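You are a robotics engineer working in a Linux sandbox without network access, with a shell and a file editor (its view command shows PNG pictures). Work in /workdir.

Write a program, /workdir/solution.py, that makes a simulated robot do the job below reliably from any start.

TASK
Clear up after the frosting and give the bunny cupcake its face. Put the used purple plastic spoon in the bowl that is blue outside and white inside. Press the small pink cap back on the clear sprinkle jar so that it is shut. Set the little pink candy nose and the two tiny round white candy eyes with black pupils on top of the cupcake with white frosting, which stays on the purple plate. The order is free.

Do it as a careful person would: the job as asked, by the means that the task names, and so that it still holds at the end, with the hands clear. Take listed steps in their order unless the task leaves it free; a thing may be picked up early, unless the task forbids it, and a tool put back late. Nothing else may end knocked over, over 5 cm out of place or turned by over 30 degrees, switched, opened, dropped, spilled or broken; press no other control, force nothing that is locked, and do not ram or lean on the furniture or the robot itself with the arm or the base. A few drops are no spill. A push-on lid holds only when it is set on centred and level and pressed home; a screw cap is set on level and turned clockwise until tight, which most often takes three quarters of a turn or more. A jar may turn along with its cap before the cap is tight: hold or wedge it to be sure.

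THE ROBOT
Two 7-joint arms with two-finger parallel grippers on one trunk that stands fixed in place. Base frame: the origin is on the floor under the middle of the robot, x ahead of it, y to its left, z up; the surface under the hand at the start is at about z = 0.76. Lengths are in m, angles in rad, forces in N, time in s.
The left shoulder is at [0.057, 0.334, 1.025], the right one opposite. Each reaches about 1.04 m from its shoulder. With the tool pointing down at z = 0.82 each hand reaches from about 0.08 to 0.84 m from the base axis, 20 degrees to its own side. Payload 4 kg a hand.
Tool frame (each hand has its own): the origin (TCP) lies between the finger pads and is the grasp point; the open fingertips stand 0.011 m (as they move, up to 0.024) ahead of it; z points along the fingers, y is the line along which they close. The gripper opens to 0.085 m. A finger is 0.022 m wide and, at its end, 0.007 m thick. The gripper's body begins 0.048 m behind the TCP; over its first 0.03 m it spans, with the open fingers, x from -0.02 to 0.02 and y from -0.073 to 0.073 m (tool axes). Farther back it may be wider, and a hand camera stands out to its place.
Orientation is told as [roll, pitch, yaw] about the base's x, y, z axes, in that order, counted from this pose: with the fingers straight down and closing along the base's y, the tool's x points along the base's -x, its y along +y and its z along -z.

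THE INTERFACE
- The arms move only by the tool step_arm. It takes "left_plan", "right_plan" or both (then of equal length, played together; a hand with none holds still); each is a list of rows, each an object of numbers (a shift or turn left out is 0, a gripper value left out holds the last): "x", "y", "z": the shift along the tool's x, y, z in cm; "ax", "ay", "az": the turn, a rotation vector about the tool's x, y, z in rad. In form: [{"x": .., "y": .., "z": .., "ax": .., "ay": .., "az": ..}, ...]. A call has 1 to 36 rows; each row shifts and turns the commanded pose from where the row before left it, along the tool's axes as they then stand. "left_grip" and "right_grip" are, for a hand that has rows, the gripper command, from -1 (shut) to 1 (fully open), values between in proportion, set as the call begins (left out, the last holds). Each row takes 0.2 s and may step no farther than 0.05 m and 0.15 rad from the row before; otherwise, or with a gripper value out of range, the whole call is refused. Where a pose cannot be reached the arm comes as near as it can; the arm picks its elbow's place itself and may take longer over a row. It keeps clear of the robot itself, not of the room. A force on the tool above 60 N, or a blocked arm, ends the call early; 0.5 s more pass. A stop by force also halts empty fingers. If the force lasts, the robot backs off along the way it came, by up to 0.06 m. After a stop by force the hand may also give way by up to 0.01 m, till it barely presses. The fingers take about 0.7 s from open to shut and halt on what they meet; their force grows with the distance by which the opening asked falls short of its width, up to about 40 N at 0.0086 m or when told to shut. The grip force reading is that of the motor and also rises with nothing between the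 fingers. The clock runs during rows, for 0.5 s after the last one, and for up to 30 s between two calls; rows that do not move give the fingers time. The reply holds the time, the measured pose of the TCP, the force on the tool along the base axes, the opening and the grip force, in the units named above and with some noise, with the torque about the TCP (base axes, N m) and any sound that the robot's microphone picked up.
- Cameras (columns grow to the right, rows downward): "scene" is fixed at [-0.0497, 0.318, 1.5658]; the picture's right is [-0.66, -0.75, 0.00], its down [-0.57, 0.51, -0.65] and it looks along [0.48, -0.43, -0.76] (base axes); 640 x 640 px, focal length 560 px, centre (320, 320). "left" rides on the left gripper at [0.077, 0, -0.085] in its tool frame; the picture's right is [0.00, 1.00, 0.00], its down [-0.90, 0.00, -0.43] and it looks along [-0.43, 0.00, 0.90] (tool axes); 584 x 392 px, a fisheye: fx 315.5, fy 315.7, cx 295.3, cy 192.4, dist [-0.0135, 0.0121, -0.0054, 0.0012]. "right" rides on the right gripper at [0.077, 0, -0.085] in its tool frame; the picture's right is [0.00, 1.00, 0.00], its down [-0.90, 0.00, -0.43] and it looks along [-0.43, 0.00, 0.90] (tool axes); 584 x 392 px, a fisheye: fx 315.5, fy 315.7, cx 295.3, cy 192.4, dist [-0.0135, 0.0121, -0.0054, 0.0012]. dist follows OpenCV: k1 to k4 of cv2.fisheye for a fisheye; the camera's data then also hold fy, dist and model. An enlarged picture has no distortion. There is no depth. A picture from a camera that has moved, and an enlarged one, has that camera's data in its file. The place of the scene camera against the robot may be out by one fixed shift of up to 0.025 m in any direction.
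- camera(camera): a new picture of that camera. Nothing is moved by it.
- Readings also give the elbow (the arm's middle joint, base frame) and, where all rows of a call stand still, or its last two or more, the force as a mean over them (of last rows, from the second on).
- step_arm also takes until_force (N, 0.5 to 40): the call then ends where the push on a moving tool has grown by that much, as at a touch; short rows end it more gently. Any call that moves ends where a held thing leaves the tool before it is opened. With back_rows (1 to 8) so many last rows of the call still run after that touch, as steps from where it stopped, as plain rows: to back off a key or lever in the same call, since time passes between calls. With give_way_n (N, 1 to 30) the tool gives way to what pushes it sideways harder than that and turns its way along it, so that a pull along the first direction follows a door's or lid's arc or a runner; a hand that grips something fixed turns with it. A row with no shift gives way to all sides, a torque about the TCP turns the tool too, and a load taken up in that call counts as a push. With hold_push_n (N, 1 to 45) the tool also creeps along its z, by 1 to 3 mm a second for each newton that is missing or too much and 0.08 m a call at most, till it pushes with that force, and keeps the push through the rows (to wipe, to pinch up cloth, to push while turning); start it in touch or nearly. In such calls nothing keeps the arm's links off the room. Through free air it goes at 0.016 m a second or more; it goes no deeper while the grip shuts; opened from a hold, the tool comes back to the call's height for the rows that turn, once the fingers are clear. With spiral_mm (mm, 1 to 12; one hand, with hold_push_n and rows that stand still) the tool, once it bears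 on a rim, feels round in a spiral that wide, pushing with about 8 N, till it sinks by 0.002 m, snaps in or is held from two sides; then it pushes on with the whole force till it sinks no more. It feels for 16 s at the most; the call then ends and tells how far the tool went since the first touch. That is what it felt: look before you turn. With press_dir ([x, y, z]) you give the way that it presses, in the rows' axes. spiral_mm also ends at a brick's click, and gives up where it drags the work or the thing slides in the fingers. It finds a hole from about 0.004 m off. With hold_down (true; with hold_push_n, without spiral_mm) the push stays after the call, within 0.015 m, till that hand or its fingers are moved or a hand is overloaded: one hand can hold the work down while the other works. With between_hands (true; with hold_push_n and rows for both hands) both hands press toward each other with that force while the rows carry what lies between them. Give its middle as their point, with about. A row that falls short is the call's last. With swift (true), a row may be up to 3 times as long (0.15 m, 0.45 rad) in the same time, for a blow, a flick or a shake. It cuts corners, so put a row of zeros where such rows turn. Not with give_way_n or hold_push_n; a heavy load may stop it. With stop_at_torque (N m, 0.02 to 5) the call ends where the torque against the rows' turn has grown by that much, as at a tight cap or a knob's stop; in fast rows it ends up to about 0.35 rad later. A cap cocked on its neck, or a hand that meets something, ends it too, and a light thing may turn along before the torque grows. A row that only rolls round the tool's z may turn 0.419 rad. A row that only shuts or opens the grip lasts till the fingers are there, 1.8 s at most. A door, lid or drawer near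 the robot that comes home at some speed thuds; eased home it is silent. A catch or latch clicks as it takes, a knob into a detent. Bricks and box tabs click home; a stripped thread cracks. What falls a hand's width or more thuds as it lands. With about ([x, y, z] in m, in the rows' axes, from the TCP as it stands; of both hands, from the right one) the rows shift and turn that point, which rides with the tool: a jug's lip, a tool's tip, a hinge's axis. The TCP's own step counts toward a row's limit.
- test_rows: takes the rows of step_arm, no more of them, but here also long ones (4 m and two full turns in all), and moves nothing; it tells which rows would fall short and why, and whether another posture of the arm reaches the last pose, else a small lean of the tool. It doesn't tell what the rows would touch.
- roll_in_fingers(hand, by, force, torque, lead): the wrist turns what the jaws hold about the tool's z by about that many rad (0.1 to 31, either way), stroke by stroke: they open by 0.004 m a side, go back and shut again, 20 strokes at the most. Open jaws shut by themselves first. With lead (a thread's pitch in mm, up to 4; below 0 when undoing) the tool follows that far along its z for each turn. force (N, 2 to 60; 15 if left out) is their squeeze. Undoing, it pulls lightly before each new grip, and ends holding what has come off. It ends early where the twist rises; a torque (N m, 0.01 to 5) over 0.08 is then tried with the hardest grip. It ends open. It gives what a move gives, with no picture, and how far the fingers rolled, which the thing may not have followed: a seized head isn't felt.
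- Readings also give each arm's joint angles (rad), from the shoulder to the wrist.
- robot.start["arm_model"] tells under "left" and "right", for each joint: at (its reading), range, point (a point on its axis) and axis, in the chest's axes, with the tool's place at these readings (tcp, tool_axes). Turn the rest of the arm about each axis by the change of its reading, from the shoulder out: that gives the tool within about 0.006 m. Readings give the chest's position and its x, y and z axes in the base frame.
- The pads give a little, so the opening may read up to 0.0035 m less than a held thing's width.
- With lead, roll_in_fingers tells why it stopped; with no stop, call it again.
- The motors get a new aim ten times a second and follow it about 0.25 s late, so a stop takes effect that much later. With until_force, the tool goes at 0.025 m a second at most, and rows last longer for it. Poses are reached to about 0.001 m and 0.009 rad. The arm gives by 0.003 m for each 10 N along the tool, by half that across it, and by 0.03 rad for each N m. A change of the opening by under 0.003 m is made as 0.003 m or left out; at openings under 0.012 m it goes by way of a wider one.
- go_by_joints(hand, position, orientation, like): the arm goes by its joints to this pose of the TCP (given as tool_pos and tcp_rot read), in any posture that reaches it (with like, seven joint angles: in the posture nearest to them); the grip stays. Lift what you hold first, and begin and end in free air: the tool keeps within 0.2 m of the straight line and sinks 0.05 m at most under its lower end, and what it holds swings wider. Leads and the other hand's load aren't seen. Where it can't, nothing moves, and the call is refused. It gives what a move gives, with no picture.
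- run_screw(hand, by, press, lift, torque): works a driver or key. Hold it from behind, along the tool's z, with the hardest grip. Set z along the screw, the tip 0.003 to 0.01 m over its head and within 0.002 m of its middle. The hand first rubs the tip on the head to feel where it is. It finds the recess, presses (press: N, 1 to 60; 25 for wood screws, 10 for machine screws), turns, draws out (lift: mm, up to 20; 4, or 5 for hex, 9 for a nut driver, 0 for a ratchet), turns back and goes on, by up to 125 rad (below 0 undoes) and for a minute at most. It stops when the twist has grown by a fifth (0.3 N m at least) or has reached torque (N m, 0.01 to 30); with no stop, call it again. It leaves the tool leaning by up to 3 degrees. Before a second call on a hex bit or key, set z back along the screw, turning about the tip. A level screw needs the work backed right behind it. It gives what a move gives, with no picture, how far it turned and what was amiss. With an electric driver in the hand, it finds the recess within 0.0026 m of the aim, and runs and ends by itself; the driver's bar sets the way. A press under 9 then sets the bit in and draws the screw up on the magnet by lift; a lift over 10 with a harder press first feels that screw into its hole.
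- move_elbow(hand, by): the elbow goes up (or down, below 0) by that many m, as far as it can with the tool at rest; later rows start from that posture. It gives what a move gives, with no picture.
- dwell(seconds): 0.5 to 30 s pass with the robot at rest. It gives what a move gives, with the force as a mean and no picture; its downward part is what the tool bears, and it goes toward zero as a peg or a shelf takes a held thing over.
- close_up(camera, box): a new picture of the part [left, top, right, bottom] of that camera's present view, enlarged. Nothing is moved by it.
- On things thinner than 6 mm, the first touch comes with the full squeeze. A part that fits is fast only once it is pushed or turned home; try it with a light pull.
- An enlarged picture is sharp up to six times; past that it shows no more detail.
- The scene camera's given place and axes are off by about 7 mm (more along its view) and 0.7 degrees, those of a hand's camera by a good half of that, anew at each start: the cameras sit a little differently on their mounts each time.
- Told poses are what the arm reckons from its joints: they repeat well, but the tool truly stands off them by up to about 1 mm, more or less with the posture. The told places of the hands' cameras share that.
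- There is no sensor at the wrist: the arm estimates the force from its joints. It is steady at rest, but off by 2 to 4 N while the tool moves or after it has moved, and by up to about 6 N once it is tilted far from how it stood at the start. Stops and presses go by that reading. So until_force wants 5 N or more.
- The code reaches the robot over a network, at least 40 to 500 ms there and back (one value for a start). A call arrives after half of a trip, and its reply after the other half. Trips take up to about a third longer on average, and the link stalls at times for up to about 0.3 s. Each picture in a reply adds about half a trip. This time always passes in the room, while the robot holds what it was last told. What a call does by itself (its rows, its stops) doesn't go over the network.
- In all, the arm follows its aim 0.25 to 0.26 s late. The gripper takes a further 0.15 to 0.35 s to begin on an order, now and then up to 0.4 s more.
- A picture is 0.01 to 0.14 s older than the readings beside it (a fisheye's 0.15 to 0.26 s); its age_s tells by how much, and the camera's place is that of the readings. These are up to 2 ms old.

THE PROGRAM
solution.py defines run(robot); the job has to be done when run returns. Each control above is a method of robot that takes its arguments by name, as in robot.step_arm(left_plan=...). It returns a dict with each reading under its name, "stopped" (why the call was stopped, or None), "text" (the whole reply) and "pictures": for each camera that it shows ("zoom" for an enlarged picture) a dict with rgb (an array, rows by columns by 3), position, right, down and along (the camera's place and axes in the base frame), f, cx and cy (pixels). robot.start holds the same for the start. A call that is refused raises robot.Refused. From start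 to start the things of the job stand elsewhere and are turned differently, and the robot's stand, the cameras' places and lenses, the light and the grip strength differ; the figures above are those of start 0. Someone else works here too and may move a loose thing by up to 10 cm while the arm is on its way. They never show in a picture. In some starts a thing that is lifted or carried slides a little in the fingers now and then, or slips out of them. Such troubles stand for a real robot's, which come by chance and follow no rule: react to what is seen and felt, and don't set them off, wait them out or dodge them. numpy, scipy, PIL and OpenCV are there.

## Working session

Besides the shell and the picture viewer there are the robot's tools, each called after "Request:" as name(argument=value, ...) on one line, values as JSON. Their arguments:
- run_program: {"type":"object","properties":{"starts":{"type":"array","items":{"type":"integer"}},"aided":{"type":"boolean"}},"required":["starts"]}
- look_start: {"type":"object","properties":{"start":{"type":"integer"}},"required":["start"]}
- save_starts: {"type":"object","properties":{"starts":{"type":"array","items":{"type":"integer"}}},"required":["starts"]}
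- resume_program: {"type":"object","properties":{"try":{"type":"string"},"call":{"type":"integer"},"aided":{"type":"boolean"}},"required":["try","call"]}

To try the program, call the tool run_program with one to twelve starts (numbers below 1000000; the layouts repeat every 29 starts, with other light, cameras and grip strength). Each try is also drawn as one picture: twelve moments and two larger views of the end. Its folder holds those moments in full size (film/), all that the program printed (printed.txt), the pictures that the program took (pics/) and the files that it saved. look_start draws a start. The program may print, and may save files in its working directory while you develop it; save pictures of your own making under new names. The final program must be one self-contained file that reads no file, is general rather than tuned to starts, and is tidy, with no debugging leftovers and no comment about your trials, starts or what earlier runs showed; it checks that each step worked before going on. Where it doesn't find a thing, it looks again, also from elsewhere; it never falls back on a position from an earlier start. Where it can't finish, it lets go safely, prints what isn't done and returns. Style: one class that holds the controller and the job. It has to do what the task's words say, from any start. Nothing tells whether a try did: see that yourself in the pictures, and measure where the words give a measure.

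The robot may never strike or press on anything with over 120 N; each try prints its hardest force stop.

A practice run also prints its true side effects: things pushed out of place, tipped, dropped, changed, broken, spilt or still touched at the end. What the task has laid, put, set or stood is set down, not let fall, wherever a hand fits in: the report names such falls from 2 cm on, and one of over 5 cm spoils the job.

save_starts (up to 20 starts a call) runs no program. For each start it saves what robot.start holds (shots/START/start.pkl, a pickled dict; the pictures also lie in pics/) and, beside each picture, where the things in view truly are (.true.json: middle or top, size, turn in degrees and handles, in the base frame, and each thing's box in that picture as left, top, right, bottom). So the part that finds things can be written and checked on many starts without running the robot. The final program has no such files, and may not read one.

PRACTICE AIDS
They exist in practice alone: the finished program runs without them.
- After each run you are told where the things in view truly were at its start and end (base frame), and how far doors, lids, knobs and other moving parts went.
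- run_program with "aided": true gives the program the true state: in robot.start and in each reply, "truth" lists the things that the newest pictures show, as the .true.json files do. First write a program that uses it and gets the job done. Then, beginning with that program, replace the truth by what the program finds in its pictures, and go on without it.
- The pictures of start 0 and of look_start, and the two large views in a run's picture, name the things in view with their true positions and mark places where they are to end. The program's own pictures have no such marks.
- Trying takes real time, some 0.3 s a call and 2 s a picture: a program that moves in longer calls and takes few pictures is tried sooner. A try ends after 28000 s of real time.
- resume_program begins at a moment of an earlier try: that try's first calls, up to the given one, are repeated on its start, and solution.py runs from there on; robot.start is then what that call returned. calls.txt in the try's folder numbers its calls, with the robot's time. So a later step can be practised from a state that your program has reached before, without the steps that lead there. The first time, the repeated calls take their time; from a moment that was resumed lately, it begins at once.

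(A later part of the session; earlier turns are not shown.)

View /workdir/tmp/m1.png

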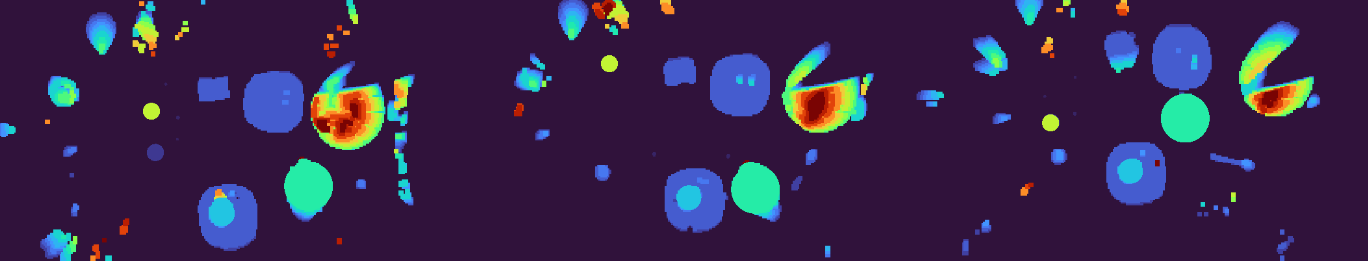

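```bash
cd /workdir; wc -l src/*; cat src/00_head* src/05_move* src/10_camera*
```

```text
   65 src/00_head.py
  147 src/05_move.py
  175 src/10_camera.py
  154 src/20_find.py
   83 src/30_room.py
  219 src/40_look.py
  337 src/50_job.py
    4 src/90_run.py
 1184 total
"""Shuts the sprinkle jar, gives the cupcake its face and puts the spoon in the bowl."""
import cv2
import numpy as np
from scipy import ndimage
from scipy.optimize import least_squares, minimize
from scipy.spatial.transform import Rotation

PI = np.pi
UP = np.array([0.0, 0.0, 1.0])
RAISED = np.array([0.0, 0.0, 1.0, 0.0, 0.0])
UPRIGHT = np.array([1.0, 1.0, 1.0, 1.0, 0.0])
HANDS = ("left", "right")
SIDE = {"left": 1.0, "right": -1.0}
SHOULDER = np.array([0.06, 0.33, 1.025])
ARM_LENGTH = 0.727  # shoulder to wrist, with the elbow still a little bent
HAND_LENGTH = 0.31  # wrist to TCP
CAMERA = np.array([0.077, 0.0, -0.085])  # in the tool frame
TABLE = 0.76
AREA = (0.16, 0.96, -0.76, 0.64)
LEVELS = np.array([4, 12, 20, 28, 36, 46, 56, 66, 78, 90, 105, 120, 140, 160, 175, 190]) / 1000

# Radius and height of the things; the cupcake's height is with its plate.
SIZE = {"cap": (0.0264, 0.010), "jar": (0.0262, 0.104), "bowl": (0.075, 0.068), "cupcake": (0.038, 0.051),
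        "nose": (0.006, 0.005), "eye": (0.0045, 0.004), "spoon": (0.0725, 0.012)}
LABEL = (0.0615, 0.084)  # heights of the edges of the label's light band
# Opening on the way down, opening asked for the hold, height of the last look before a thing is taken.
# An eye is a small dome that springs out of a firm grip, so it is only just pinched.
GRIPS = {"cap": (0.068, 0.050, 0.03), "nose": (0.022, 0.006, 0.033), "eye": (0.018, 0.0078, 0.033),
         "spoon": (0.028, 0.003, 0.07)}
# The cap's way onto the jar: how far past the jar's axis, how high over its rim, how much tilted.
HOOK = ((-0.005, 0.014, 0.25), (-0.005, 0.0072, 0.25), (0.0, 0.0072, 0.25), (0.001, 0.0048, 0.22),
        (0.004, -0.0005, 0.0), (0.0025, -0.001, 0.0))
# Places of the face's parts, from the middle of the frosting.
FACE = {"nose": [(0.021, 0.0, 0.0)], "eye": [(0.005, 0.016, 0.0), (0.005, -0.016, 0.0)]}
# Poses are (x, y, z, yaw, lean): the TCP's place, its turn about the vertical, its tilt about the closing line.
SURVEY = {"left": [(0.52, 0.40, 1.03, 1.5 * PI), (0.52, 0.20, 1.00, 1.5 * PI), (0.58, 0.18, 1.03, PI),
                   (0.52, 0.22, 1.03, 0.5 * PI), (0.52, 0.00, 1.00, 0.5 * PI)],
          "right": [(0.52, -0.02, 1.00, 1.5 * PI), (0.52, -0.28, 1.03, 1.5 * PI), (0.55, -0.32, 1.03, PI),
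                    (0.52, -0.20, 1.00, 0.5 * PI), (0.52, -0.48, 1.03, 0.5 * PI)]}


class CupcakeJob:
    """The controller and the job. A step that goes wrong raises RuntimeError and is tried anew."""

    def __init__(self, robot):
        self.robot = robot
        self.state = robot.start
        self.lens = {}
        for hand in HANDS:
            view, (place, turn) = robot.start["pictures"][hand], self.pose(hand)
            self.lens[hand] = dict(view, hand=hand, turn=turn, from_tcp=(view["position"] - place) @ self.axes(view))
        self.mount = {hand: np.zeros(6) for hand in HANDS}
        self.gain = {hand: np.ones(3) for hand in HANDS}
        self.middle = {}
        self.votes = None
        self.known = {kind: [] for kind in SIZE}
        self.face = {kind: [] for kind in FACE}
        self.blanks = []  # where eyes lie on the cupcake with their pupils down
        self.load = None
        self.snapped = False
        self.overturned = False
        self.spoon_way = None
        self.swing = 0.0  # after a failure, things are looked at from another side
        self.shunned = np.nan  # and gripped at another yaw
        self.finished = set()

    # ---------------------------------------------------------------- moving

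    @staticmethod
    def turn(yaw, lean=0.0):
        return Rotation.from_euler("yz", [lean, yaw]).as_matrix() @ np.diag([-1.0, 1.0, -1.0])

    @staticmethod
    def apart(a, b):
        return float(np.hypot(a[0] - b[0], a[1] - b[1]))

    def pose(self, hand):
        turn = Rotation.from_euler("xyz", self.state[hand + "_tcp_rot"]).as_matrix() @ self.turn(0)
        return np.array(self.state[hand + "_tool_pos"], float), turn

    def width(self, hand):
        return self.state[hand + "_width"]

    def where(self, hand):
        """The hand's present pose; the yaw is counted on through the wrist's whole range."""
        place, turn = self.pose(hand)
        forearm = place - HAND_LENGTH * turn[:, 2] - self.state[hand + "_elbow"]
        about = np.arctan2(forearm[1], forearm[0]) + PI - SIDE[hand] * self.state[hand + "_joint angles"][6]
        yaw = np.arctan2(-turn[0, 1], turn[1, 1])
        return np.array([*place, about + (yaw - about + PI) % (2 * PI) - PI, np.arctan2(turn[2, 0], -turn[2, 2])])

    @staticmethod
    def shoulder(hand):
        return SHOULDER * [1, SIDE[hand], 1]

    def yaws(self, hand, place):
        """The least and the greatest yaw that the wrist allows over a place."""
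        way = place[:3] - self.shoulder(hand)
        return np.arctan2(way[1], way[0]) + np.array([0.9, 2 * PI - 0.9])

    def in_reach(self, hand, pose):
        """The pose, drawn toward the shoulder as far as is needed to reach it."""
        arm = pose[:3] - HAND_LENGTH * self.turn(*pose[3:])[:, 2] - self.shoulder(hand)
        out = np.hypot(arm[0], arm[1])
        excess = max(out - np.sqrt(ARM_LENGTH ** 2 - arm[2] ** 2), 0)
        return pose - np.append(arm[:2] / out * excess, np.zeros(3))

    def holding(self, point, yaw, lean, offset):
        """The pose at which a point given in the tool frame lies at a point of the room."""
        return np.array([*(point - self.turn(yaw, lean) @ offset), yaw, lean])

    def rows(self, hand, path, pace):
        place, turn = self.pose(hand)
        last, rows = self.where(hand), []
        for goal in path:
            count = max(np.linalg.norm((goal - last)[:3]) / pace, np.abs(goal - last)[3:].sum() / 0.12, 1)
            for pose in np.linspace(last, goal, int(np.ceil(count)) + 1)[1:]:
                new = self.turn(*pose[3:])
                values = (*(100 * turn.T @ (pose[:3] - place)), *Rotation.from_matrix(turn.T @ new).as_rotvec())
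                rows.append(dict(zip(("x", "y", "z", "ax", "ay", "az"), map(float, values))))
                place, turn = pose[:3], new
            last = goal
        return rows

    def play(self, plans, rest=0, width=None, **limits):
        """Plays rows, then some still ones. Tells whether a touch that was asked for ended them."""
        count = max(map(len, plans.values())) + rest
        for first in range(0, count, 36):
            call = {hand + "_plan": (rows + [{"x": 0.0}] * count)[first:min(first + 36, count)]
                    for hand, rows in plans.items()}
            if width is not None:
                call.update({hand + "_grip": float(np.clip(width / 0.0425 - 1, -1, 1)) for hand in plans})
            self.state = self.robot.step_arm(**call, **limits)
            self.snapped |= any(line.startswith("heard") and "snap" in line for line in self.state["text"].split("\n"))
            why = self.state["stopped"] or ""
            if "as much as was asked" in why:
                return True
            if "left the tool" in why:
                if not self.load:
                    return False
                self.lose()
            if why or "out of reach" in self.state["text"]:
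                raise RuntimeError(why or "a pose is out of reach")
        return False

    def move(self, hand, pose, pace=0.04, rest=3, **options):
        return self.play({hand: self.rows(hand, [pose], pace)}, rest, **options)

    def shift(self, hand, way, pace, rest=0, **options):
        """Shifts the commanded pose without turning it."""
        count = int(np.ceil(np.linalg.norm(way) / pace))
        row = dict(zip("xyz", map(float, 100 * self.pose(hand)[1].T @ way / count)))
        return self.play({hand: [row] * count}, rest, **options)

    def settle(self, hand, pose):
        """Takes out what is left of the way to a pose; the arm doesn't follow the smallest steps."""
        for _ in range(2):
            miss = pose[:3] - self.pose(hand)[0]
            if np.linalg.norm(miss) > 0.0008:
                self.shift(hand, miss, 0.005, rest=3)

    def lower(self, hand, pose):
        """Comes down to a pose through what should be free air."""
        if self.move(hand, pose, pace=0.005, until_force=9):
            raise RuntimeError("the hand met something on its way down")

    def touch(self, hand, depth, force=5, pace=0.001):
        return self.shift(hand, -depth * UP, pace, until_force=force)

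    def grip(self, hand, width, rest=4):
        self.play({hand: []}, rest, width)

    def rise(self, hand, by, pace=0.02, **options):
        self.move(hand, self.in_reach(hand, self.where(hand) + by * RAISED), pace, **options)

    def travel(self, hand, goal, width=None):
        """Goes to a pose, or as far over it as is needed, on a level that clears all that lies on the way.

        A load goes round tall things rather than over them, and keeps away from the table's front edge."""
        gap, pace, bends = (0.016, 0.02, (0, 0.06, -0.06, 0.12, -0.12)) if self.load else (0.02, 0.03, (0,))
        relief, = self.relief([pace])
        body = self.body(max(self.width(hand), width or 0))
        start = self.where(hand)
        count = int(max(self.apart(start, goal) / pace, np.abs(goal - start)[3:].sum() / 0.12)) + 2
        across = np.cross(UP, (goal - start)[:3]) / max(self.apart(start, goal), 0.1)
        routes = []
        for bend in bends:
            path = np.linspace(start, goal, count)
            path[:, :3] += bend * np.sin(np.linspace(0, PI, count))[:, None] * across
            need = [self.lowest(pose, body, relief) + gap for pose in path]
            path[:, 2] = max(*need, start[2], goal[2])
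            cost = path[0, 2] + np.mean(need) + 0.15 * abs(bend) + 2 * np.maximum(0.3 - path[:, 0], 0).max()
            routes.append((cost, [*path, goal + max(need[-1] - goal[2], 0) * RAISED]))
        path = min(routes, key=lambda route: route[0])[1]
        self.play({hand: self.rows(hand, [self.in_reach(hand, pose) for pose in path], 1.4 * pace)}, 3, width)

    def hover(self, hand, pose, width=None):
        self.travel(hand, pose, width)
        if self.where(hand)[2] > pose[2] + 0.002:
            self.lower(hand, pose)

    def park(self, hand):
        goal = np.array([0.36, 0.48 * SIDE[hand], 1.04, PI, 0])
        if np.linalg.norm(self.pose(hand)[0] - goal[:3]) > 0.05:
            self.travel(hand, goal)

    def hand_for(self, *places):
        """The hand that reaches these places best."""
        return min(HANDS, key=lambda hand: max(self.apart(place, self.shoulder(hand)) for place in places))

    def serves(self, hand, place):
        return SIDE[hand] * place[1] > -0.3 and 0.12 < self.apart(place, self.shoulder(hand)) < 0.85

    # ---------------------------------------------------------------- cameras

    @staticmethod
    def axes(view):
        return np.column_stack([view["right"], view["down"], view["along"]])

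    def eye_of(self, view, mount=None):
        """Place and axes (columns right, down, along) of a view, with the mount's error taken out."""
        mount = self.mount[view["hand"]] if mount is None else mount
        axes = self.axes(view)
        return view["position"] + axes @ mount[:3], axes @ Rotation.from_rotvec(mount[3:]).as_matrix()

    @staticmethod
    def fisheye(view, angle):
        k, s = view["dist"], angle * angle
        return angle * (1 + s * (k[0] + s * (k[1] + s * (k[2] + s * k[3]))))

    def pixels(self, view, points):
        place, axes = self.eye_of(view)
        x, y, z = np.moveaxis(((points - place) @ axes).astype(np.float32), -1, 0)
        if "dist" in view:
            off = np.hypot(x, y) + 1e-9
            scale = self.fisheye(view, np.minimum(np.arctan2(off, z), 1.4)) / off
        else:
            scale = 1 / np.maximum(z, 1e-6)
        return np.stack([view["cx"] + view["f"] * x * scale,
                         view["cy"] + view.get("fy", view["f"]) * y * scale], -1).astype(np.float32)

    def rays(self, view, pixels):
        """Directions of pixels in the camera's own axes."""
        x = (pixels[..., 0] - view["cx"]) / view["f"]
        y = (pixels[..., 1] - view["cy"]) / view.get("fy", view["f"])
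        if "dist" not in view:
            return np.stack([x, y, np.ones_like(x)], -1)
        off = np.hypot(x, y) + 1e-9
        angle = off.copy()
        for _ in range(4):
            angle += off - self.fisheye(view, angle)
        return np.stack([np.sin(angle) * x / off, np.sin(angle) * y / off, np.cos(angle)], -1)

    def on_plane(self, view, rays, z, mount=None):
        place, axes = self.eye_of(view, mount)
        way = rays @ axes.T
        return place + way * ((z - place[2]) / np.minimum(way[..., 2:], -1e-3))

    @staticmethod
    def sample(image, pixels):
        flat = pixels.reshape(-1, pixels.shape[-2], 2)
        out = cv2.remap(image, flat, None, cv2.INTER_LINEAR)
        return out.reshape(pixels.shape[:-1] + image.shape[2:])

    @staticmethod
    def grid(bounds, step, z):
        """Points of a level map; its rows run along the base's x, its columns along y."""
        x, y = np.meshgrid(np.arange(bounds[0], bounds[1] + step / 2, step),
                           np.arange(bounds[2], bounds[3] + step / 2, step), indexing="ij")
        return np.stack([x, y, np.full_like(x, z)], -1)

    @staticmethod
    def around(point, half):
        return point[0] - half, point[0] + half, point[1] - half, point[1] + half

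    def unroll(self, view, points, layer="rgb"):
        """What a view shows at these points, and where the hand leaves it in sight."""
        pixels = self.pixels(view, points)
        return self.sample(view[layer], pixels), self.sample(view["clear"], pixels) > 250

    @staticmethod
    def reach(width):
        """How far the fingertips stand ahead of the TCP."""
        return float(np.interp(width, [0, 0.021, 0.04, 0.054, 0.068, 0.085],
                               [0.0239, 0.0243, 0.0228, 0.0205, 0.0175, 0.0114]))

    def hand_boxes(self, width):
        """The hand as boxes (low and high corner) in its tool frame; the fingers come first."""
        half, tip = width / 2, self.reach(width)
        boxes = []
        for low, high in (([-0.011, half, tip - 0.038], [0.011, half + 0.007, tip]),
                          ([-0.013, half + 0.006, tip - 0.045], [0.013, half + 0.0135, tip - 0.006]),
                          ([-0.019, min(half, 0.02), tip - 0.062], [0.019, half + 0.033, tip - 0.040])):
            boxes += [(low, high), ([low[0], -high[1], low[2]], [high[0], -low[1], high[2]])]
        boxes += [([-0.021, -0.060, -0.056], [0.021, 0.060, -0.036]),
                  ([-0.021, -0.073, -0.095], [0.021, 0.073, -0.052]),
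                  ([-0.040, -0.040, -0.200], [0.040, 0.040, -0.093]),
                  ([-0.055, -0.018, -0.200], [-0.030, 0.018, -0.082]),
                  ([0.030, -0.017, -0.200], [0.099, 0.017, -0.081]),
                  ([0.030, -0.046, -0.200], [0.078, 0.046, -0.133])]
        return np.array(boxes)

    def clear_mask(self, view):
        """255 where the camera looks past its own fingers."""
        rows, cols = view["rgb"].shape[:2]
        pixels = np.stack(np.meshgrid(np.arange(1.5, cols, 4), np.arange(1.5, rows, 4)), -1)
        place, axes = self.eye_of(view)
        tcp, turn = view["tool"]
        way = self.rays(view, pixels) @ (turn.T @ axes).T + 1e-9
        origin = turn.T @ (place - tcp)
        margin = 0.002 if self.mount[view["hand"]].any() else 0.007
        clear = np.ones(way.shape[:2], bool)
        for low, high in self.hand_boxes(view["width"])[:8]:
            a, b = (low - margin - origin) / way, (high + margin - origin) / way
            clear &= np.minimum(a, b).max(-1) > np.maximum(a, b).min(-1)
        return cv2.resize(clear.astype(np.uint8) * 255, (cols, rows), interpolation=cv2.INTER_NEAREST)

    def white_balance(self, views):
        """Gains for red, green and blue that make the light sides of the fingers a plain grey."""
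        greys = []
        for view in views:
            place, turn = view["tool"]
            sides = [[0.011, side * (view["width"] / 2 + 0.004), z] for side in (-1, 1) for z in np.linspace(-0.018, 0.004, 12)]
            greys += list(self.unroll(view, place + np.array([sides]) @ turn.T)[0][0])
        grey = np.median(greys, 0) + 0.5
        return grey.mean() / grey

    def table_matches(self, views, slack):
        """Patches of the table's pattern seen in two views, as {(view, view): (rays, rays)}."""
        step, half = 0.0015, 13
        points = self.grid(AREA, step, TABLE)
        wide = half + slack
        maps = []
        for view in views:
            rgb, seen = self.unroll(view, points)
            grey = np.log(rgb.astype(np.float32) @ np.float32([0.5, 0.3, 0.2]) + 20)
            whole = cv2.erode(seen.astype(np.uint8), np.ones((2 * wide + 1,) * 2, np.uint8), borderValue=0)
            maps.append((cv2.GaussianBlur(grey, (0, 0), 0.7) - cv2.GaussianBlur(grey, (0, 0), 4), whole))
        places = np.array([self.eye_of(view)[0] for view in views])
        pairs = {}
        for r in range(wide, points.shape[0] - wide, 22):
            for c in range(wide, points.shape[1] - wide, 22):
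                far = np.linalg.norm(places - points[r, c], axis=1)
                good = [i for i in np.argsort(far) if maps[i][1][r, c] and far[i] < 0.52]
                for j in good[1:]:
                    patch = maps[good[0]][0][r - half:r + half + 1, c - half:c + half + 1]
                    if np.percentile(np.abs(patch), 40) < 0.015:
                        break
                    fit = cv2.matchTemplate(maps[j][0][r - wide:r + wide + 1, c - wide:c + wide + 1],
                                            patch, cv2.TM_CCOEFF_NORMED)
                    peak = self.peak(fit)
                    if fit.max() > 0.7 and 0 < min(peak) and max(peak) < 2 * slack:
                        shift = np.append((peak - slack) * step, 0)
                        pairs.setdefault((good[0], j), []).append((points[r, c], points[r, c] + shift))
        return {pair: [self.rays(views[i], self.pixels(views[i], np.array(spots)[:, k]).astype(float))
                       for k, i in enumerate(pair)] for pair, spots in pairs.items()}

    @staticmethod
    def peak(score):
        """Row and column of a map's highest point, between its cells."""
        r, c = np.unravel_index(np.argmax(score), score.shape)
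        spot = np.array([r, c], float)
        if 0 < r < score.shape[0] - 1 and 0 < c < score.shape[1] - 1:
            for k, (a, b, d) in enumerate((score[r - 1:r + 2, c], score[r, c - 1:c + 2])):
                spot[k] += 0.5 * (a - d) / min(a - 2 * b + d, -1e-9)
        return spot

    def calibrate(self, views):
        """Finds how the hand cameras sit on their mounts: all views must agree on the table's pattern."""
        def misses(guess):
            mounts = dict(zip(HANDS, guess.reshape(2, 6)))
            out = [guess / np.tile(np.repeat([0.004, 0.007], 3), 2)]
            for pair, rays in matches.items():
                a, b = (self.on_plane(views[i], ray, TABLE, mounts[views[i]["hand"]])
                        for i, ray in zip(pair, rays))
                out.append((a - b)[:, :2].ravel() / 0.001)
            return np.concatenate(out)

        for slack, losses in ((14, ("soft_l1", "cauchy")), (3, ("cauchy",))):
            matches = self.table_matches(views, slack)
            guess = np.concatenate([self.mount[hand] for hand in HANDS])
            for loss in losses:
                guess = least_squares(misses, guess, loss=loss, x_scale=0.005).x
            self.mount = dict(zip(HANDS, guess.reshape(2, 6)))
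            self.gain = {hand: self.white_balance([view for view in views if view["hand"] == hand]) for hand in HANDS}
            for view in views:
                self.prepare(view)
```

```bash
cd /workdir; cat src/20_find*
```

```text
    # ---------------------------------------------------------------- finding things

    def prepare(self, view):
        """Adds to a view the layers by which things are told apart."""
        gain = self.gain[view["hand"]]
        rgb = np.minimum(view["rgb"] * gain / 255, gain.min()).astype(np.float32)
        rgb = cv2.GaussianBlur(rgb, (0, 0), 0.6 if "dist" in view else 1.0)
        hue, sat, val = cv2.split(cv2.cvtColor(rgb, cv2.COLOR_RGB2HSV))
        red, green, blue = cv2.split(rgb)

        def tone(low, high, least, most=1.0, dim=0.15):
            return ((hue - low) % 360 < high - low) & (sat >= least) & (sat <= most) & (val > dim)

        def spread(a, b):
            return cv2.blur(a * b, (7, 7)) - cv2.blur(a, (7, 7)) * cv2.blur(b, (7, 7))

        warm, cool = red - green, (red + green) / 2 - blue
        ww, cc, wc = spread(warm, warm), spread(cool, cool), spread(warm, cool)
        colours = np.sqrt(np.maximum((ww + cc) / 2 - np.sqrt((ww - cc) ** 2 / 4 + wc ** 2), 0))
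        mean = cv2.blur(rgb, (9, 9))
        drab = (mean.max(-1) < 0.55) & (mean.min(-1) > 0.55 * mean.max(-1))
        layers = {"pale": rgb.min(-1), "green": green, "light": np.log(green + 0.03), "blush": warm / (red + 0.02),
                  "sprinkles": drab * np.clip(colours / max(np.median(colours), 0.003) - 1.3, 0, 1),
                  "white": tone(25, 130, 0, 0.35, 0.35) | tone(0, 360, 0, 0.16, 0.42),
                  "salmon": tone(-30, 14, 0.12, 0.6, 0.25), "pink": tone(-62, -14, 0.11, 0.55, 0.22),
                  "violet": tone(-105, -77, 0.35), "plate": tone(-75, -40, 0.35),
                  "mint": tone(135, 185, 0.35, dim=0.3), "blue": tone(195, 245, 0.45, dim=0.1)}
        rough = spread(val, val) > 0.012 ** 2
        table = tone(0, 360, 0, 0.33, -1) & (val < 0.4) | (val < 0.1)
        table |= tone(-14, 42, 0.2, dim=0) & (val < 0.8) & (rough | (val < 0.3)) & (layers["pale"] < 0.3)
        layers["table"] = cv2.morphologyEx(table.astype(np.uint8), cv2.MORPH_OPEN, np.ones((3, 3), np.uint8))
        view.update({name: layer.astype(np.float32) for name, layer in layers.items()})
        view["clear"] = self.clear_mask(view)
        return view

    @staticmethod
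    def ring(inner, outer, step):
        span = np.arange(-int(outer / step), int(outer / step) + 1) * step
        radius = np.hypot(span[:, None], span[None])
        return ((radius >= inner) & (radius <= outer)).astype(np.uint8)

    def ring_mean(self, image, inner, outer, step):
        kernel = self.ring(inner, outer, step).astype(np.float32)
        return cv2.filter2D(image, -1, kernel / kernel.sum(), borderType=cv2.BORDER_CONSTANT)

    def fuse(self, views, layer, points):
        """Mean of a layer over the views that see each point, near views counting most; and where any does."""
        total, weight = np.zeros((2,) + points.shape[:-1], np.float32)
        for view in views:
            value, seen = self.unroll(view, points, layer)
            share = seen / np.linalg.norm(points - self.eye_of(view)[0], axis=-1) ** 3
            total += value * share
            weight += share
        return total / np.maximum(weight, 1e-6), (weight > 0).astype(np.float32)

    def share(self, views, layer, points, *rings):
        """For each ring about each point of a map, how much of it shows a layer. A ring should be mostly in sight."""
        least = views[0].get("least in sight", 0.7)
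        value, seen = self.fuse(views, layer, points)
        step = points[1, 0, 0] - points[0, 0, 0]
        return [self.ring_mean(value, *ring, step) / np.maximum(self.ring_mean(seen, *ring, step), least)
                for ring in rings]

    def amount(self, view, layer, middle, radius):
        """How much of a level disc shows a layer."""
        points = self.grid(self.around(middle, radius), radius / 30, middle[2])
        return float(self.share([view], layer, points, (0, radius))[0][30, 30])

    def score_cap(self, views, points):
        inside, outside = self.share(views, "pink", points, (0, 0.025), (0.032, 0.04))
        return inside - outside

    def score_bowl(self, views, points):
        inside, outside = self.share(views, "white", points, (0.03, 0.072), (0.08, 0.09))
        spoon, = self.share(views, "violet", points, (0.03, 0.072))
        blue, = self.share(views, "blue", points, (0.06, 0.1))
        return inside + spoon - 1.2 * outside + np.minimum(5 * blue, 0.1)

    def score_cupcake(self, views, points):
        inside, outside = self.share(views, "white", points, (0, 0.03), (0.042, 0.05))
        plate, = self.share(views, "plate", points, (0.042, 0.065))
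        return (inside - outside) * np.minimum(plate / 0.3, 1)

    def score_jar(self, views, points):
        """An upright tube full of many colours, with a lighter label above them."""
        heights = TABLE + np.array([0.02, 0.04, 0.068, 0.078, 0.093])
        total, count = np.zeros((2,) + points.shape[:-1], np.float32)
        for view in views:
            way = self.eye_of(view)[0] - points
            angles = np.arctan2(way[..., 1], way[..., 0]) + np.array([-0.8, 0, 0.8])[:, None, None]
            wall = points * [1, 1, 0] + SIZE["jar"][0] * np.stack([np.cos(angles), np.sin(angles), 0 * angles], -1)
            pixels = self.pixels(view, wall + heights[:, None, None, None, None] * UP)
            light, clear = (self.sample(layer, pixels) for layer in (np.log(view["pale"] + 0.1), view["clear"]))
            band = light[2:4].mean((0, 1)) - (light[:2].mean((0, 1)) + light[4].mean(0)) / 2
            total += np.clip(band / 0.3, 0, 1) * (clear > 250).all((0, 1))
            count += (clear > 250).all((0, 1))
        filling, = self.share(views, "sprinkles", points - 0.04 * UP, (0, 0.02))
        return filling * (0.3 + 0.7 * total / np.maximum(count, min(len(views), 2)))

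    def score_candy(self, views, points, kind):
        """A light spot of a candy's size, white for an eye and reddish for the nose."""
        step = points[1, 0, 0] - points[0, 0, 0]
        radius = SIZE[kind][0]
        rim = self.ring(radius + 0.004, radius + 0.0055, step)
        lifts, blush = [], 0
        for view in views:
            pale, seen = self.unroll(view, points, "pale")
            ground = (cv2.dilate(pale, rim) + 2 * self.ring_mean(pale, radius + 0.003, radius + 0.0055, step)) / 3
            lift = (self.ring_mean(pale, 0, radius - 0.0005, step) - ground) / 0.35
            lifts.append(np.clip(lift, 0, 1.2) * cv2.erode(seen.astype(np.uint8), rim))
            blush += lifts[-1] * self.ring_mean(self.unroll(view, points, "blush")[0], 0, 0.003, step)
        blush /= np.sum(lifts, 0) + 1e-6
        suits = (0.16 - blush) / 0.08 if kind == "eye" else (blush - 0.05) / 0.08
        return np.sort(lifts, 0)[-3:].mean(0) * np.clip(suits, 0, 1)

    def spoons(self, views, points):
        """Long violet shapes, each as its middle and the way from its handle to its head."""
        step = points[1, 0, 0] - points[0, 0, 0]
        mask = (self.fuse(views, "violet", points)[0] > 0.4).astype(np.uint8)
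        labels, count = ndimage.label(cv2.morphologyEx(mask, cv2.MORPH_CLOSE, self.ring(0, 0.008, step)))
        found = []
        for label in 1 + np.argsort(-ndimage.sum(mask, labels, range(1, count + 1)))[:3]:
            body = points[labels == label]
            if len(body) * step ** 2 < 0.0008:
                continue
            way = np.linalg.svd(body - body.mean(0), full_matrices=False)[2][0]
            along = (body - body.mean(0)) @ way
            across = (body - body.mean(0)) @ np.cross(UP, way)
            low, high = along.min(), along.max()
            if 0.115 < high - low < 0.175:
                wide = [np.ptp(across[np.abs(along - end) < 0.04]) for end in (low, high)]
                found.append((body.mean(0) + way * (low + high) / 2, way * np.sign(wide[1] - wide[0] + 1e-9)))
        return found

    def spot(self, kind, views, bounds=AREA):
        """Likely places of a thing in these views, the likeliest first."""
        step, z, least = {"cap": (0.002, 0.006, 0.5), "bowl": (0.003, 0.068, 0.7), "jar": (0.004, 0.07, 0.22),
                          "cupcake": (0.002, 0.042, 0.5), "spoon": (0.002, 0.005, 0),
                          "nose": (0.0012, 0.003, 0.5), "eye": (0.0012, 0.002, 0.6)}[kind]
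        points = self.grid(bounds, step, TABLE + z)
        if kind == "spoon":
            return [middle for middle, _ in self.spoons(views, points)]
        if kind in FACE:
            score = self.score_candy(views, points, kind)
        else:
            score = getattr(self, "score_" + kind)(views, points)
        found = []
        while len(found) < 4 and score.max() > least:
            near = np.linalg.norm(points - points.reshape(-1, 3)[np.argmax(score)], axis=-1) < 2 * SIZE[kind][0]
            weight = np.maximum(score - 0.85 * score.max(), 0) * near
            found.append((points * weight[..., None]).sum((0, 1)) / weight.sum())
            score[near] = 0
        return found
```

```bash
cd /workdir; cat src/30_room* src/40_look*
```

```text
    # ---------------------------------------------------------------- room for the hand

    def carve(self, view):
        """Counts for each cell over the table how many views show it and look through it, and sums their colours."""
        points = self.grid(AREA, 0.005, TABLE) + LEVELS[:-1, None, None, None] * UP
        pixels = self.pixels(view, points)
        seen = self.sample(view["clear"], pixels) > 250
        through = self.sample(view["table"], pixels) > 0.5
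        through |= (self.sample(view["plate"] + view["mint"], pixels) > 0.5) & (points[..., 2] > TABLE + 0.019)
        blush, pale = (self.sample(view[layer], pixels) for layer in ("blush", "pale"))
        self.votes += seen * np.array([seen, through, blush, pale, blush ** 2 + pale ** 2])

    def relief(self, margins, without=None):
        """Height maps of what stands on the table, widened by each margin; without is a (place, radius) to leave out."""
        seen, through, blush, pale, squares = self.votes
        solid = (seen >= 2) & (through <= seen // 5)
        agreed = squares * seen - blush ** 2 - pale ** 2 < (0.08 * seen) ** 2
        solid = ndimage.binary_opening(solid & (agreed | (LEVELS[:-1, None, None] < 0.05)), np.ones((1, 3, 3)))
        coarse = (solid * LEVELS[1:, None, None]).max(0).astype(np.float32)
        points = self.grid(AREA, 0.002, TABLE)
        height = cv2.resize(coarse, points.shape[1::-1], interpolation=cv2.INTER_NEAREST)

        def disc(place, radius):
            return np.hypot(points[..., 0] - place[0], points[..., 1] - place[1]) <= radius

        things = [(place, *SIZE[kind]) for kind in ("bowl", "jar", "cupcake") for place in self.known[kind][:1]]
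        for place, radius, top in things:
            height[disc(place, radius + 0.012)] = np.minimum(height[disc(place, radius + 0.012)], top)
        things += [(place, *SIZE[kind]) for kind in ("nose", "eye", "cap") for place in self.known[kind][:2]]
        things += [(place, SIZE[kind][0], SIZE["cupcake"][1] + 0.012) for kind in FACE for place in self.face[kind]]
        if without:
            height[disc(*without)] = 0
        for place, radius, top in things:
            if not without or self.apart(place, without[0]) > 0.005:
                height[disc(place, radius)] = np.maximum(height[disc(place, radius)], top)
        return [TABLE + cv2.dilate(height, self.ring(0, margin + 1e-6, 0.002)) for margin in margins]

    def body(self, width, sight=False):
        """Points on the underside of the hand and of its load, in the tool frame; with sight, the camera's line too."""
        parts = [self.load["shape"]] if self.load else []
        for index, (low, high) in enumerate(self.hand_boxes(width)):
            step = 0.003 if index < 4 else 0.007
            x, y = (np.linspace(low[k], high[k], int((high[k] - low[k]) / step) + 2) for k in (0, 1))
            parts.append(np.stack(np.meshgrid(x, y, high[2]), -1).reshape(-1, 3))
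        if sight:
            parts.append(np.linspace([0.012, 0, 0.004], CAMERA, 20))
        return np.concatenate(parts)

    def lowest(self, pose, body, relief):
        """How low the TCP can come at a pose before the hand meets something."""
        points = body @ self.turn(*pose[3:]).T
        cells = np.round((points[:, :2] + pose[:2] - AREA[::2]) / 0.002).astype(int)
        cells = np.clip(cells, 0, np.array(relief.shape) - 1)
        return float((relief[cells[:, 0], cells[:, 1]] - points[:, 2]).max())

    def best_pose(self, hand, poses, width, without):
        """Of these poses, the one in reach that leaves the hand most room, leans least and is turned least."""
        reliefs = self.relief((0.002, 0.004, 0.008, 0.014, 0.022), without)
        body = self.body(width, sight=True)
        now = self.where(hand)[3]

        def cost(pose):
            least, most = self.yaws(hand, pose)
            if not least <= pose[3] <= most:
                return np.inf
            above, outward = pose + 0.012 * RAISED, (pose[:3] - self.shoulder(hand)) * [1, 1, 0]
            inward = max(-self.turn(*pose[3:])[:, 2] @ outward / np.linalg.norm(outward), 0)
            clash = [np.clip(self.lowest(pose, body, relief) - pose[2] - 0.001, 0, 0.02) for relief in reliefs]
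            return (np.dot(np.sqrt(clash), [60, 30, 10, 3, 1]) + 3000 * self.apart(above, self.in_reach(hand, above))
                    + 5 * abs(pose[4]) + 10 * inward ** 2 + 0.04 * abs(pose[3] - now) + 0.02 * abs(pose[3] - (least + most) / 2))

        return min(poses, key=cost)

    def stances(self, hand, place, leans=(0, 0.07, 0.13, 0.2, 0.28, -0.13, -0.28)):
        return [(yaw, lean) for yaw in np.linspace(*self.yaws(hand, place) + [0.05, -0.05], 45) for lean in leans]

    def tips(self, hand, kind, lean):
        """The point between the open fingers that is to meet a thing, in the tool frame, level with their lowest corner.

        Leaning fingers take a candy near that corner, where they reach down to it."""
        aside = np.clip(0.011 - 0.001 / max(abs(lean), 0.01), 0, 0.006) if kind in FACE else 0
        return np.array([-aside * np.sign(lean), self.middle[hand], self.reach(GRIPS[kind][0]) + (0.011 - aside) * np.tan(abs(lean))])

    # ---------------------------------------------------------------- looking

    def picture(self, hand, reply):
        """The picture of a reply. Its place is reckoned from the TCP's, so that both share their small errors."""
        view, = reply["pictures"].values()
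        position = self.pose(hand)[0] + self.axes(view) @ self.lens[hand]["from_tcp"]
        return self.prepare(dict(view, position=position, hand=hand, tool=self.pose(hand), width=self.width(hand)))

    def look(self, hand):
        return self.picture(hand, self.robot.camera(camera=hand))

    def zoom(self, hand, point, half):
        """An enlarged picture of what lies within half of a point."""
        lens, (place, turn) = self.lens[hand], self.pose(hand)
        view = dict(lens, **{axis: turn @ lens["turn"].T @ lens[axis] for axis in ("right", "down", "along")})
        view["position"] = place + self.axes(view) @ lens["from_tcp"]
        size = np.array(lens["rgb"].shape[1::-1])
        span = np.clip(half * lens["f"] / np.linalg.norm(point - view["position"]), 40, size[1] / 2 - 1)
        middle = np.clip(self.pixels(view, point), span, size - span - 1)
        box = [int(value) for value in (*(middle - span), *(middle + span))]
        return self.picture(hand, self.robot.close_up(camera=hand, box=box))

    def finger_middle(self, hand):
        """How far to the side of the TCP the camera sees the middle between its fingers' grey sides."""
        place, turn = self.pose(hand)
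        view = self.zoom(hand, place + turn @ [0.011, 0, 0.005], 0.026)
        z, y = np.meshgrid(np.linspace(-0.008, 0.008, 30), np.arange(-0.024, 0.024, 0.0001), indexing="ij")
        grey = self.unroll(view, np.stack([0 * z + 0.011, y, z], -1) @ turn.T + place, "green")[0]
        grey = np.log(np.median(grey, 0) + 0.02)
        shifts = np.arange(-0.005, 0.005, 0.0001)
        score = 0
        for side in (-1, 1):
            for edge, inward in ((0.0015, 1), (0.0065, -1)):
                for off in (0.0002, 0.0006):
                    light, dark = (np.interp(shifts + side * (view["width"] / 2 + edge + sign * inward * off), y[0], grey)
                                   for sign in (1, -1))
                    score += np.clip(light - dark, 0, 0.4)
        return float(shifts[np.argmax(ndimage.gaussian_filter1d(score, 2))])

    def survey(self):
        """Looks over the whole table with both hands and notes where things seem to be."""
        self.play({hand: self.rows(hand, [self.in_reach(hand, np.maximum(self.where(hand), [-9, -9, 1, -9, -9]))], 0.04)
                   for hand in HANDS}, 1)
        views = []
        for index in range(len(SURVEY["left"])):
            self.play({hand: self.rows(hand, [np.append(SURVEY[hand][index], 0)], 0.045) for hand in HANDS}, 3, 0.085)
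            views += [self.look(hand) for hand in HANDS]
        if not self.middle:
            self.calibrate(views)
            self.play({hand: [] for hand in HANDS}, 6, 0.02)
            self.middle = {hand: self.finger_middle(hand) for hand in HANDS}
        self.votes = np.zeros((5, len(LEVELS) - 1) + self.grid(AREA, 0.005, TABLE).shape[:2], np.float32)
        for view in views:
            self.carve(view)
        self.known = {kind: self.spot(kind, views) for kind in SIZE}

    def fit_edges(self, view, layer, edges, bounds, spread, limit):
        """Fits a shape to where a layer falls off. edges(centre) gives points on it and their outward ways."""
        def loss(centre, spread):
            points, ways = edges(centre)
            offsets = spread * np.array([[-0.15, -0.4, -1], [0.15, 0.4, 1]])
            level = self.unroll(view, points + offsets[..., None, None] * ways, layer)[0]
            return -np.clip((level[0] - level[1]) / limit, -0.3, 1).mean()

        best = min(self.grid(bounds, 0.001, 0)[..., :2].reshape(-1, 2), key=lambda centre: loss(centre, spread))
        for scale in (1, 0.25):
            simplex = best + 0.001 * scale * np.eye(3, 2, -1)
            best = minimize(loss, best, args=(scale * spread,), method="Nelder-Mead",
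                            options={"initial_simplex": simplex, "xatol": 2e-5, "fatol": 1e-4}).x
        return best, -loss(best, spread)

    def measure_jar(self, view, guess, span):
        """The jar's axis, from the two edges of its label."""
        camera = self.eye_of(view)[0]

        def edges(centre):
            angles = np.arctan2(camera[1] - centre[1], camera[0] - centre[0]) + np.linspace(-1.05, 1.05, 25)
            arc = np.column_stack([centre + SIZE["jar"][0] * np.column_stack([np.cos(angles), np.sin(angles)]), 0 * angles])
            return (np.vstack([arc + (TABLE + z) * UP for z in LABEL]), np.repeat([-UP, UP], len(arc), 0))

        centre, fit = self.fit_edges(view, "light", edges, self.around(guess, span), 0.008, 0.4)
        return np.append(centre, TABLE + SIZE["jar"][1]) if fit > 0.55 else None

    def measure_cap(self, view, guess):
        """The middle of a level cap: from its outline or, if it lies open side up, from the inner edge of its rim."""
        camera = self.eye_of(view)[0]
        angles = np.linspace(0, 2 * PI, 72, endpoint=False)
        ways = np.column_stack([np.cos(angles), np.sin(angles), 0 * angles])

        def outline(centre):
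            wall = np.append(centre, guess[2]) + SIZE["cap"][0] * ways
            near = ((camera - wall) * ways).sum(1) > 0
            return wall + np.where(near, -0.005, 0.004)[:, None] * UP, ways

        def rim(centre):
            return np.append(centre, guess[2] + 0.005) + 0.0246 * ways, -ways

        centre, fit = self.fit_edges(view, "pink", outline, self.around(guess, 0.014), 0.003, 1)
        inner, hollow = self.fit_edges(view, "light", rim, self.around(centre, 0.007), 0.0015, 0.4)
        self.overturned = fit > 0.3 and hollow > 0.55
        return np.append(inner if self.overturned else centre, guess[2]) if fit > 0.55 or self.overturned else None

    def candies(self, view, kind, middle, span):
        """Candies of a kind that lie within span of a point at the height of their middles, the nearest first.

        "eye" is an eye with its pupil up, "blank" one that shows only white."""
        step = 0.0003
        lift = {"eye": 0.0016, "blank": 0.0005, "nose": 0.0005}[kind]
        points = self.grid(self.around(middle, span + 0.012), step, middle[2] + lift)
        (pale, seen), (salmon, _), (white, _) = (self.unroll(view, points, name) for name in ("pale", "salmon", "white"))

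        def rank(radius, share):
            angles = np.linspace(0, 2 * PI, 16, endpoint=False)
            moves = np.round(radius / step * np.column_stack([np.cos(angles), np.sin(angles)])).astype(int)
            return np.quantile([np.roll(pale, move, (0, 1)) for move in moves], share, axis=0)

        if kind == "eye":
            pupil, ball = self.ring_mean(pale, 0, 0.0017, step), rank(0.0029, 0.25)
            score = np.minimum((ball - pupil) / (ball + 0.12) / 0.55, 1.5) * (pupil < 0.55 * ball)
        elif kind == "blank":
            ball, ground = rank(0.0035, 0.15), rank(0.0058, 0.75)
            score = (ball - ground) / (ball + 0.12) / 0.5 * (1 - self.ring_mean(salmon, 0, 0.0055, step))
        else:
            inside = self.ring_mean(salmon, 0, 0.005, step)
            paler = (rank(0.002, 0.3) - rank(0.008, 0.7)) / (rank(0.002, 0.3) + 0.12) / 0.4
            outside = np.minimum(self.ring_mean(salmon, 0.0075, 0.0095, step), 1 - np.clip(paler, 0, 1))
            glare = self.ring_mean(white, 0, 0.005, step) * np.minimum(inside / 0.3, 1)
            score = inside + glare * (1 - 0.5 * self.ring_mean(white, 0.0075, 0.0095, step)) - 2 * outside
            if middle[2] < TABLE + 0.02:  # a sugar ear is pink too, but no paler than its rim
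                score *= np.clip(paler / 0.5, 0, 1)
        score = cv2.GaussianBlur(score.astype(np.float32), (0, 0), 1.5) * seen
        score[np.linalg.norm((points - middle)[..., :2], axis=-1) > span] = 0
        found = []
        while score.max() > 0.55:
            near = np.linalg.norm(points - points.reshape(-1, 3)[np.argmax(score)], axis=-1) < 0.0075
            weight = np.maximum(score - 0.8 * score.max(), 0) * near
            found.append((points * weight[..., None]).sum((0, 1)) / weight.sum() - lift * UP)
            score[near] = 0
        return sorted(found, key=lambda place: self.apart(place, middle))

    def covered(self, view, place):
        """Whether what seems to lie at a place lies on the frosting or is held between the fingers."""
        camera = self.eye_of(view)[0]
        covers = [(np.append(cake[:2], TABLE + SIZE["cupcake"][1]), 0.034) for cake in self.known["cupcake"][:1]]
        covers += [(self.load_place(), 0.005)] if self.load else []
        return any(self.apart(camera + (place - camera) * (cover - camera)[2] / (place - camera)[2], cover) < radius
                   for cover, radius in covers)

    def measure(self, hand, kind, guess, view=None):
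        """The place of a thing that should be near guess, from a new close look; None if it isn't there."""
        if kind in FACE:
            middle = np.append(guess[:2], TABLE + SIZE[kind][1] / 2)
            view = self.zoom(hand, middle, 0.024)
            found = self.candies(view, kind, middle, 0.012)
            if kind == "eye" and found:
                self.overturned = False
            elif kind == "eye" and (blanks := self.candies(view, "blank", middle, 0.012)):
                pupils = self.candies(view, kind, blanks[0], 0.005)
                found, self.overturned = pupils or blanks, not pupils
            found = [place for place in found if not self.covered(view, place)]
        elif kind == "jar":
            found = [self.measure_jar(self.zoom(hand, np.append(guess[:2], TABLE + 0.07), 0.06), guess, 0.028)]
        elif kind == "cap":
            middle = np.append(guess[:2], TABLE + 0.005)
            found = [self.measure_cap(self.zoom(hand, middle, 0.05), middle)]
        elif kind == "spoon":
            found = self.spoons([view or self.look(hand)], self.grid(self.around(guess, 0.12), 0.0015, TABLE + 0.005))
            self.spoon_way = found[0][1] if found else None
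            found = [middle for middle, _ in found]
        else:
            view = {**(view or self.look(hand)), "least in sight": 0.2}
            found = self.spot(kind, [view], self.around(guess, SIZE[kind][0] + 0.06))
            found = [place for place in found if self.apart(place, guess) < 0.03]
        return found[0] if found else None

    def peer(self, hand, kind, guess, swing=0.0):
        """Brings the hand's camera over a place and takes a picture."""
        self.park(HANDS[1 - HANDS.index(hand)])
        ahead, height = {"jar": (-0.015, 0.195), "bowl": (0.03, 0.19), "cupcake": (0.045, 0.11)}.get(kind, (0.04, 0.16))
        least, most = self.yaws(hand, guess)
        now = self.where(hand)
        yaw = np.clip(now[3], least + 0.3, most - 0.3)
        yaw += swing if yaw < (least + most) / 2 else -swing
        if self.apart(guess, self.shoulder(hand)) > 0.64:
            yaw = (least + most) / 2 + swing / 3 - (PI / 2 if kind == "jar" else 0)
        point = np.append(guess[:2], TABLE + height)
        goal = self.holding(point - ahead * self.turn(yaw)[:, 0], yaw, now[4] if self.load else 0, np.zeros(3))
        self.travel(hand, goal, None if self.load else 0.02 if kind in FACE else 0.085)
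        view = self.look(hand)
        self.carve(view)
        return view

    def find(self, kind, hand=None, partner=None):
        """Looks for a thing where it was seen, round about, from another side, and at last all over the table.

        Returns the hand that is over it, and its place."""
        for swing in (self.swing, 1.8, None, 0, 1.8):
            if swing is None:
                if self.load:
                    break
                self.survey()
                continue
            guesses, tried = list(self.known[kind]), []
            while guesses and len(tried) < 5:
                guess = guesses.pop(0)
                looker = hand or self.hand_for(guess, *self.known[partner][:1] if partner else ())
                if not self.serves(looker, guess) or self.load and self.apart(guess, self.known[kind][0]) > 0.2:
                    continue
                view = self.peer(looker, kind, guess, swing)
                place = self.measure(looker, kind, guess, view)
                tried.append(guess)
                if place is not None:
                    self.forget(kind, place, *tried)
                    self.known[kind].insert(0, place)
                    return looker, place
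                guesses = [other for other in self.spot(kind, [view], self.around(guess, SIZE[kind][0] + 0.15))[:2] + guesses
                           if min(self.apart(other, old) for old in tried) > 0.011]
        raise RuntimeError("the %s was not found" % kind)
```

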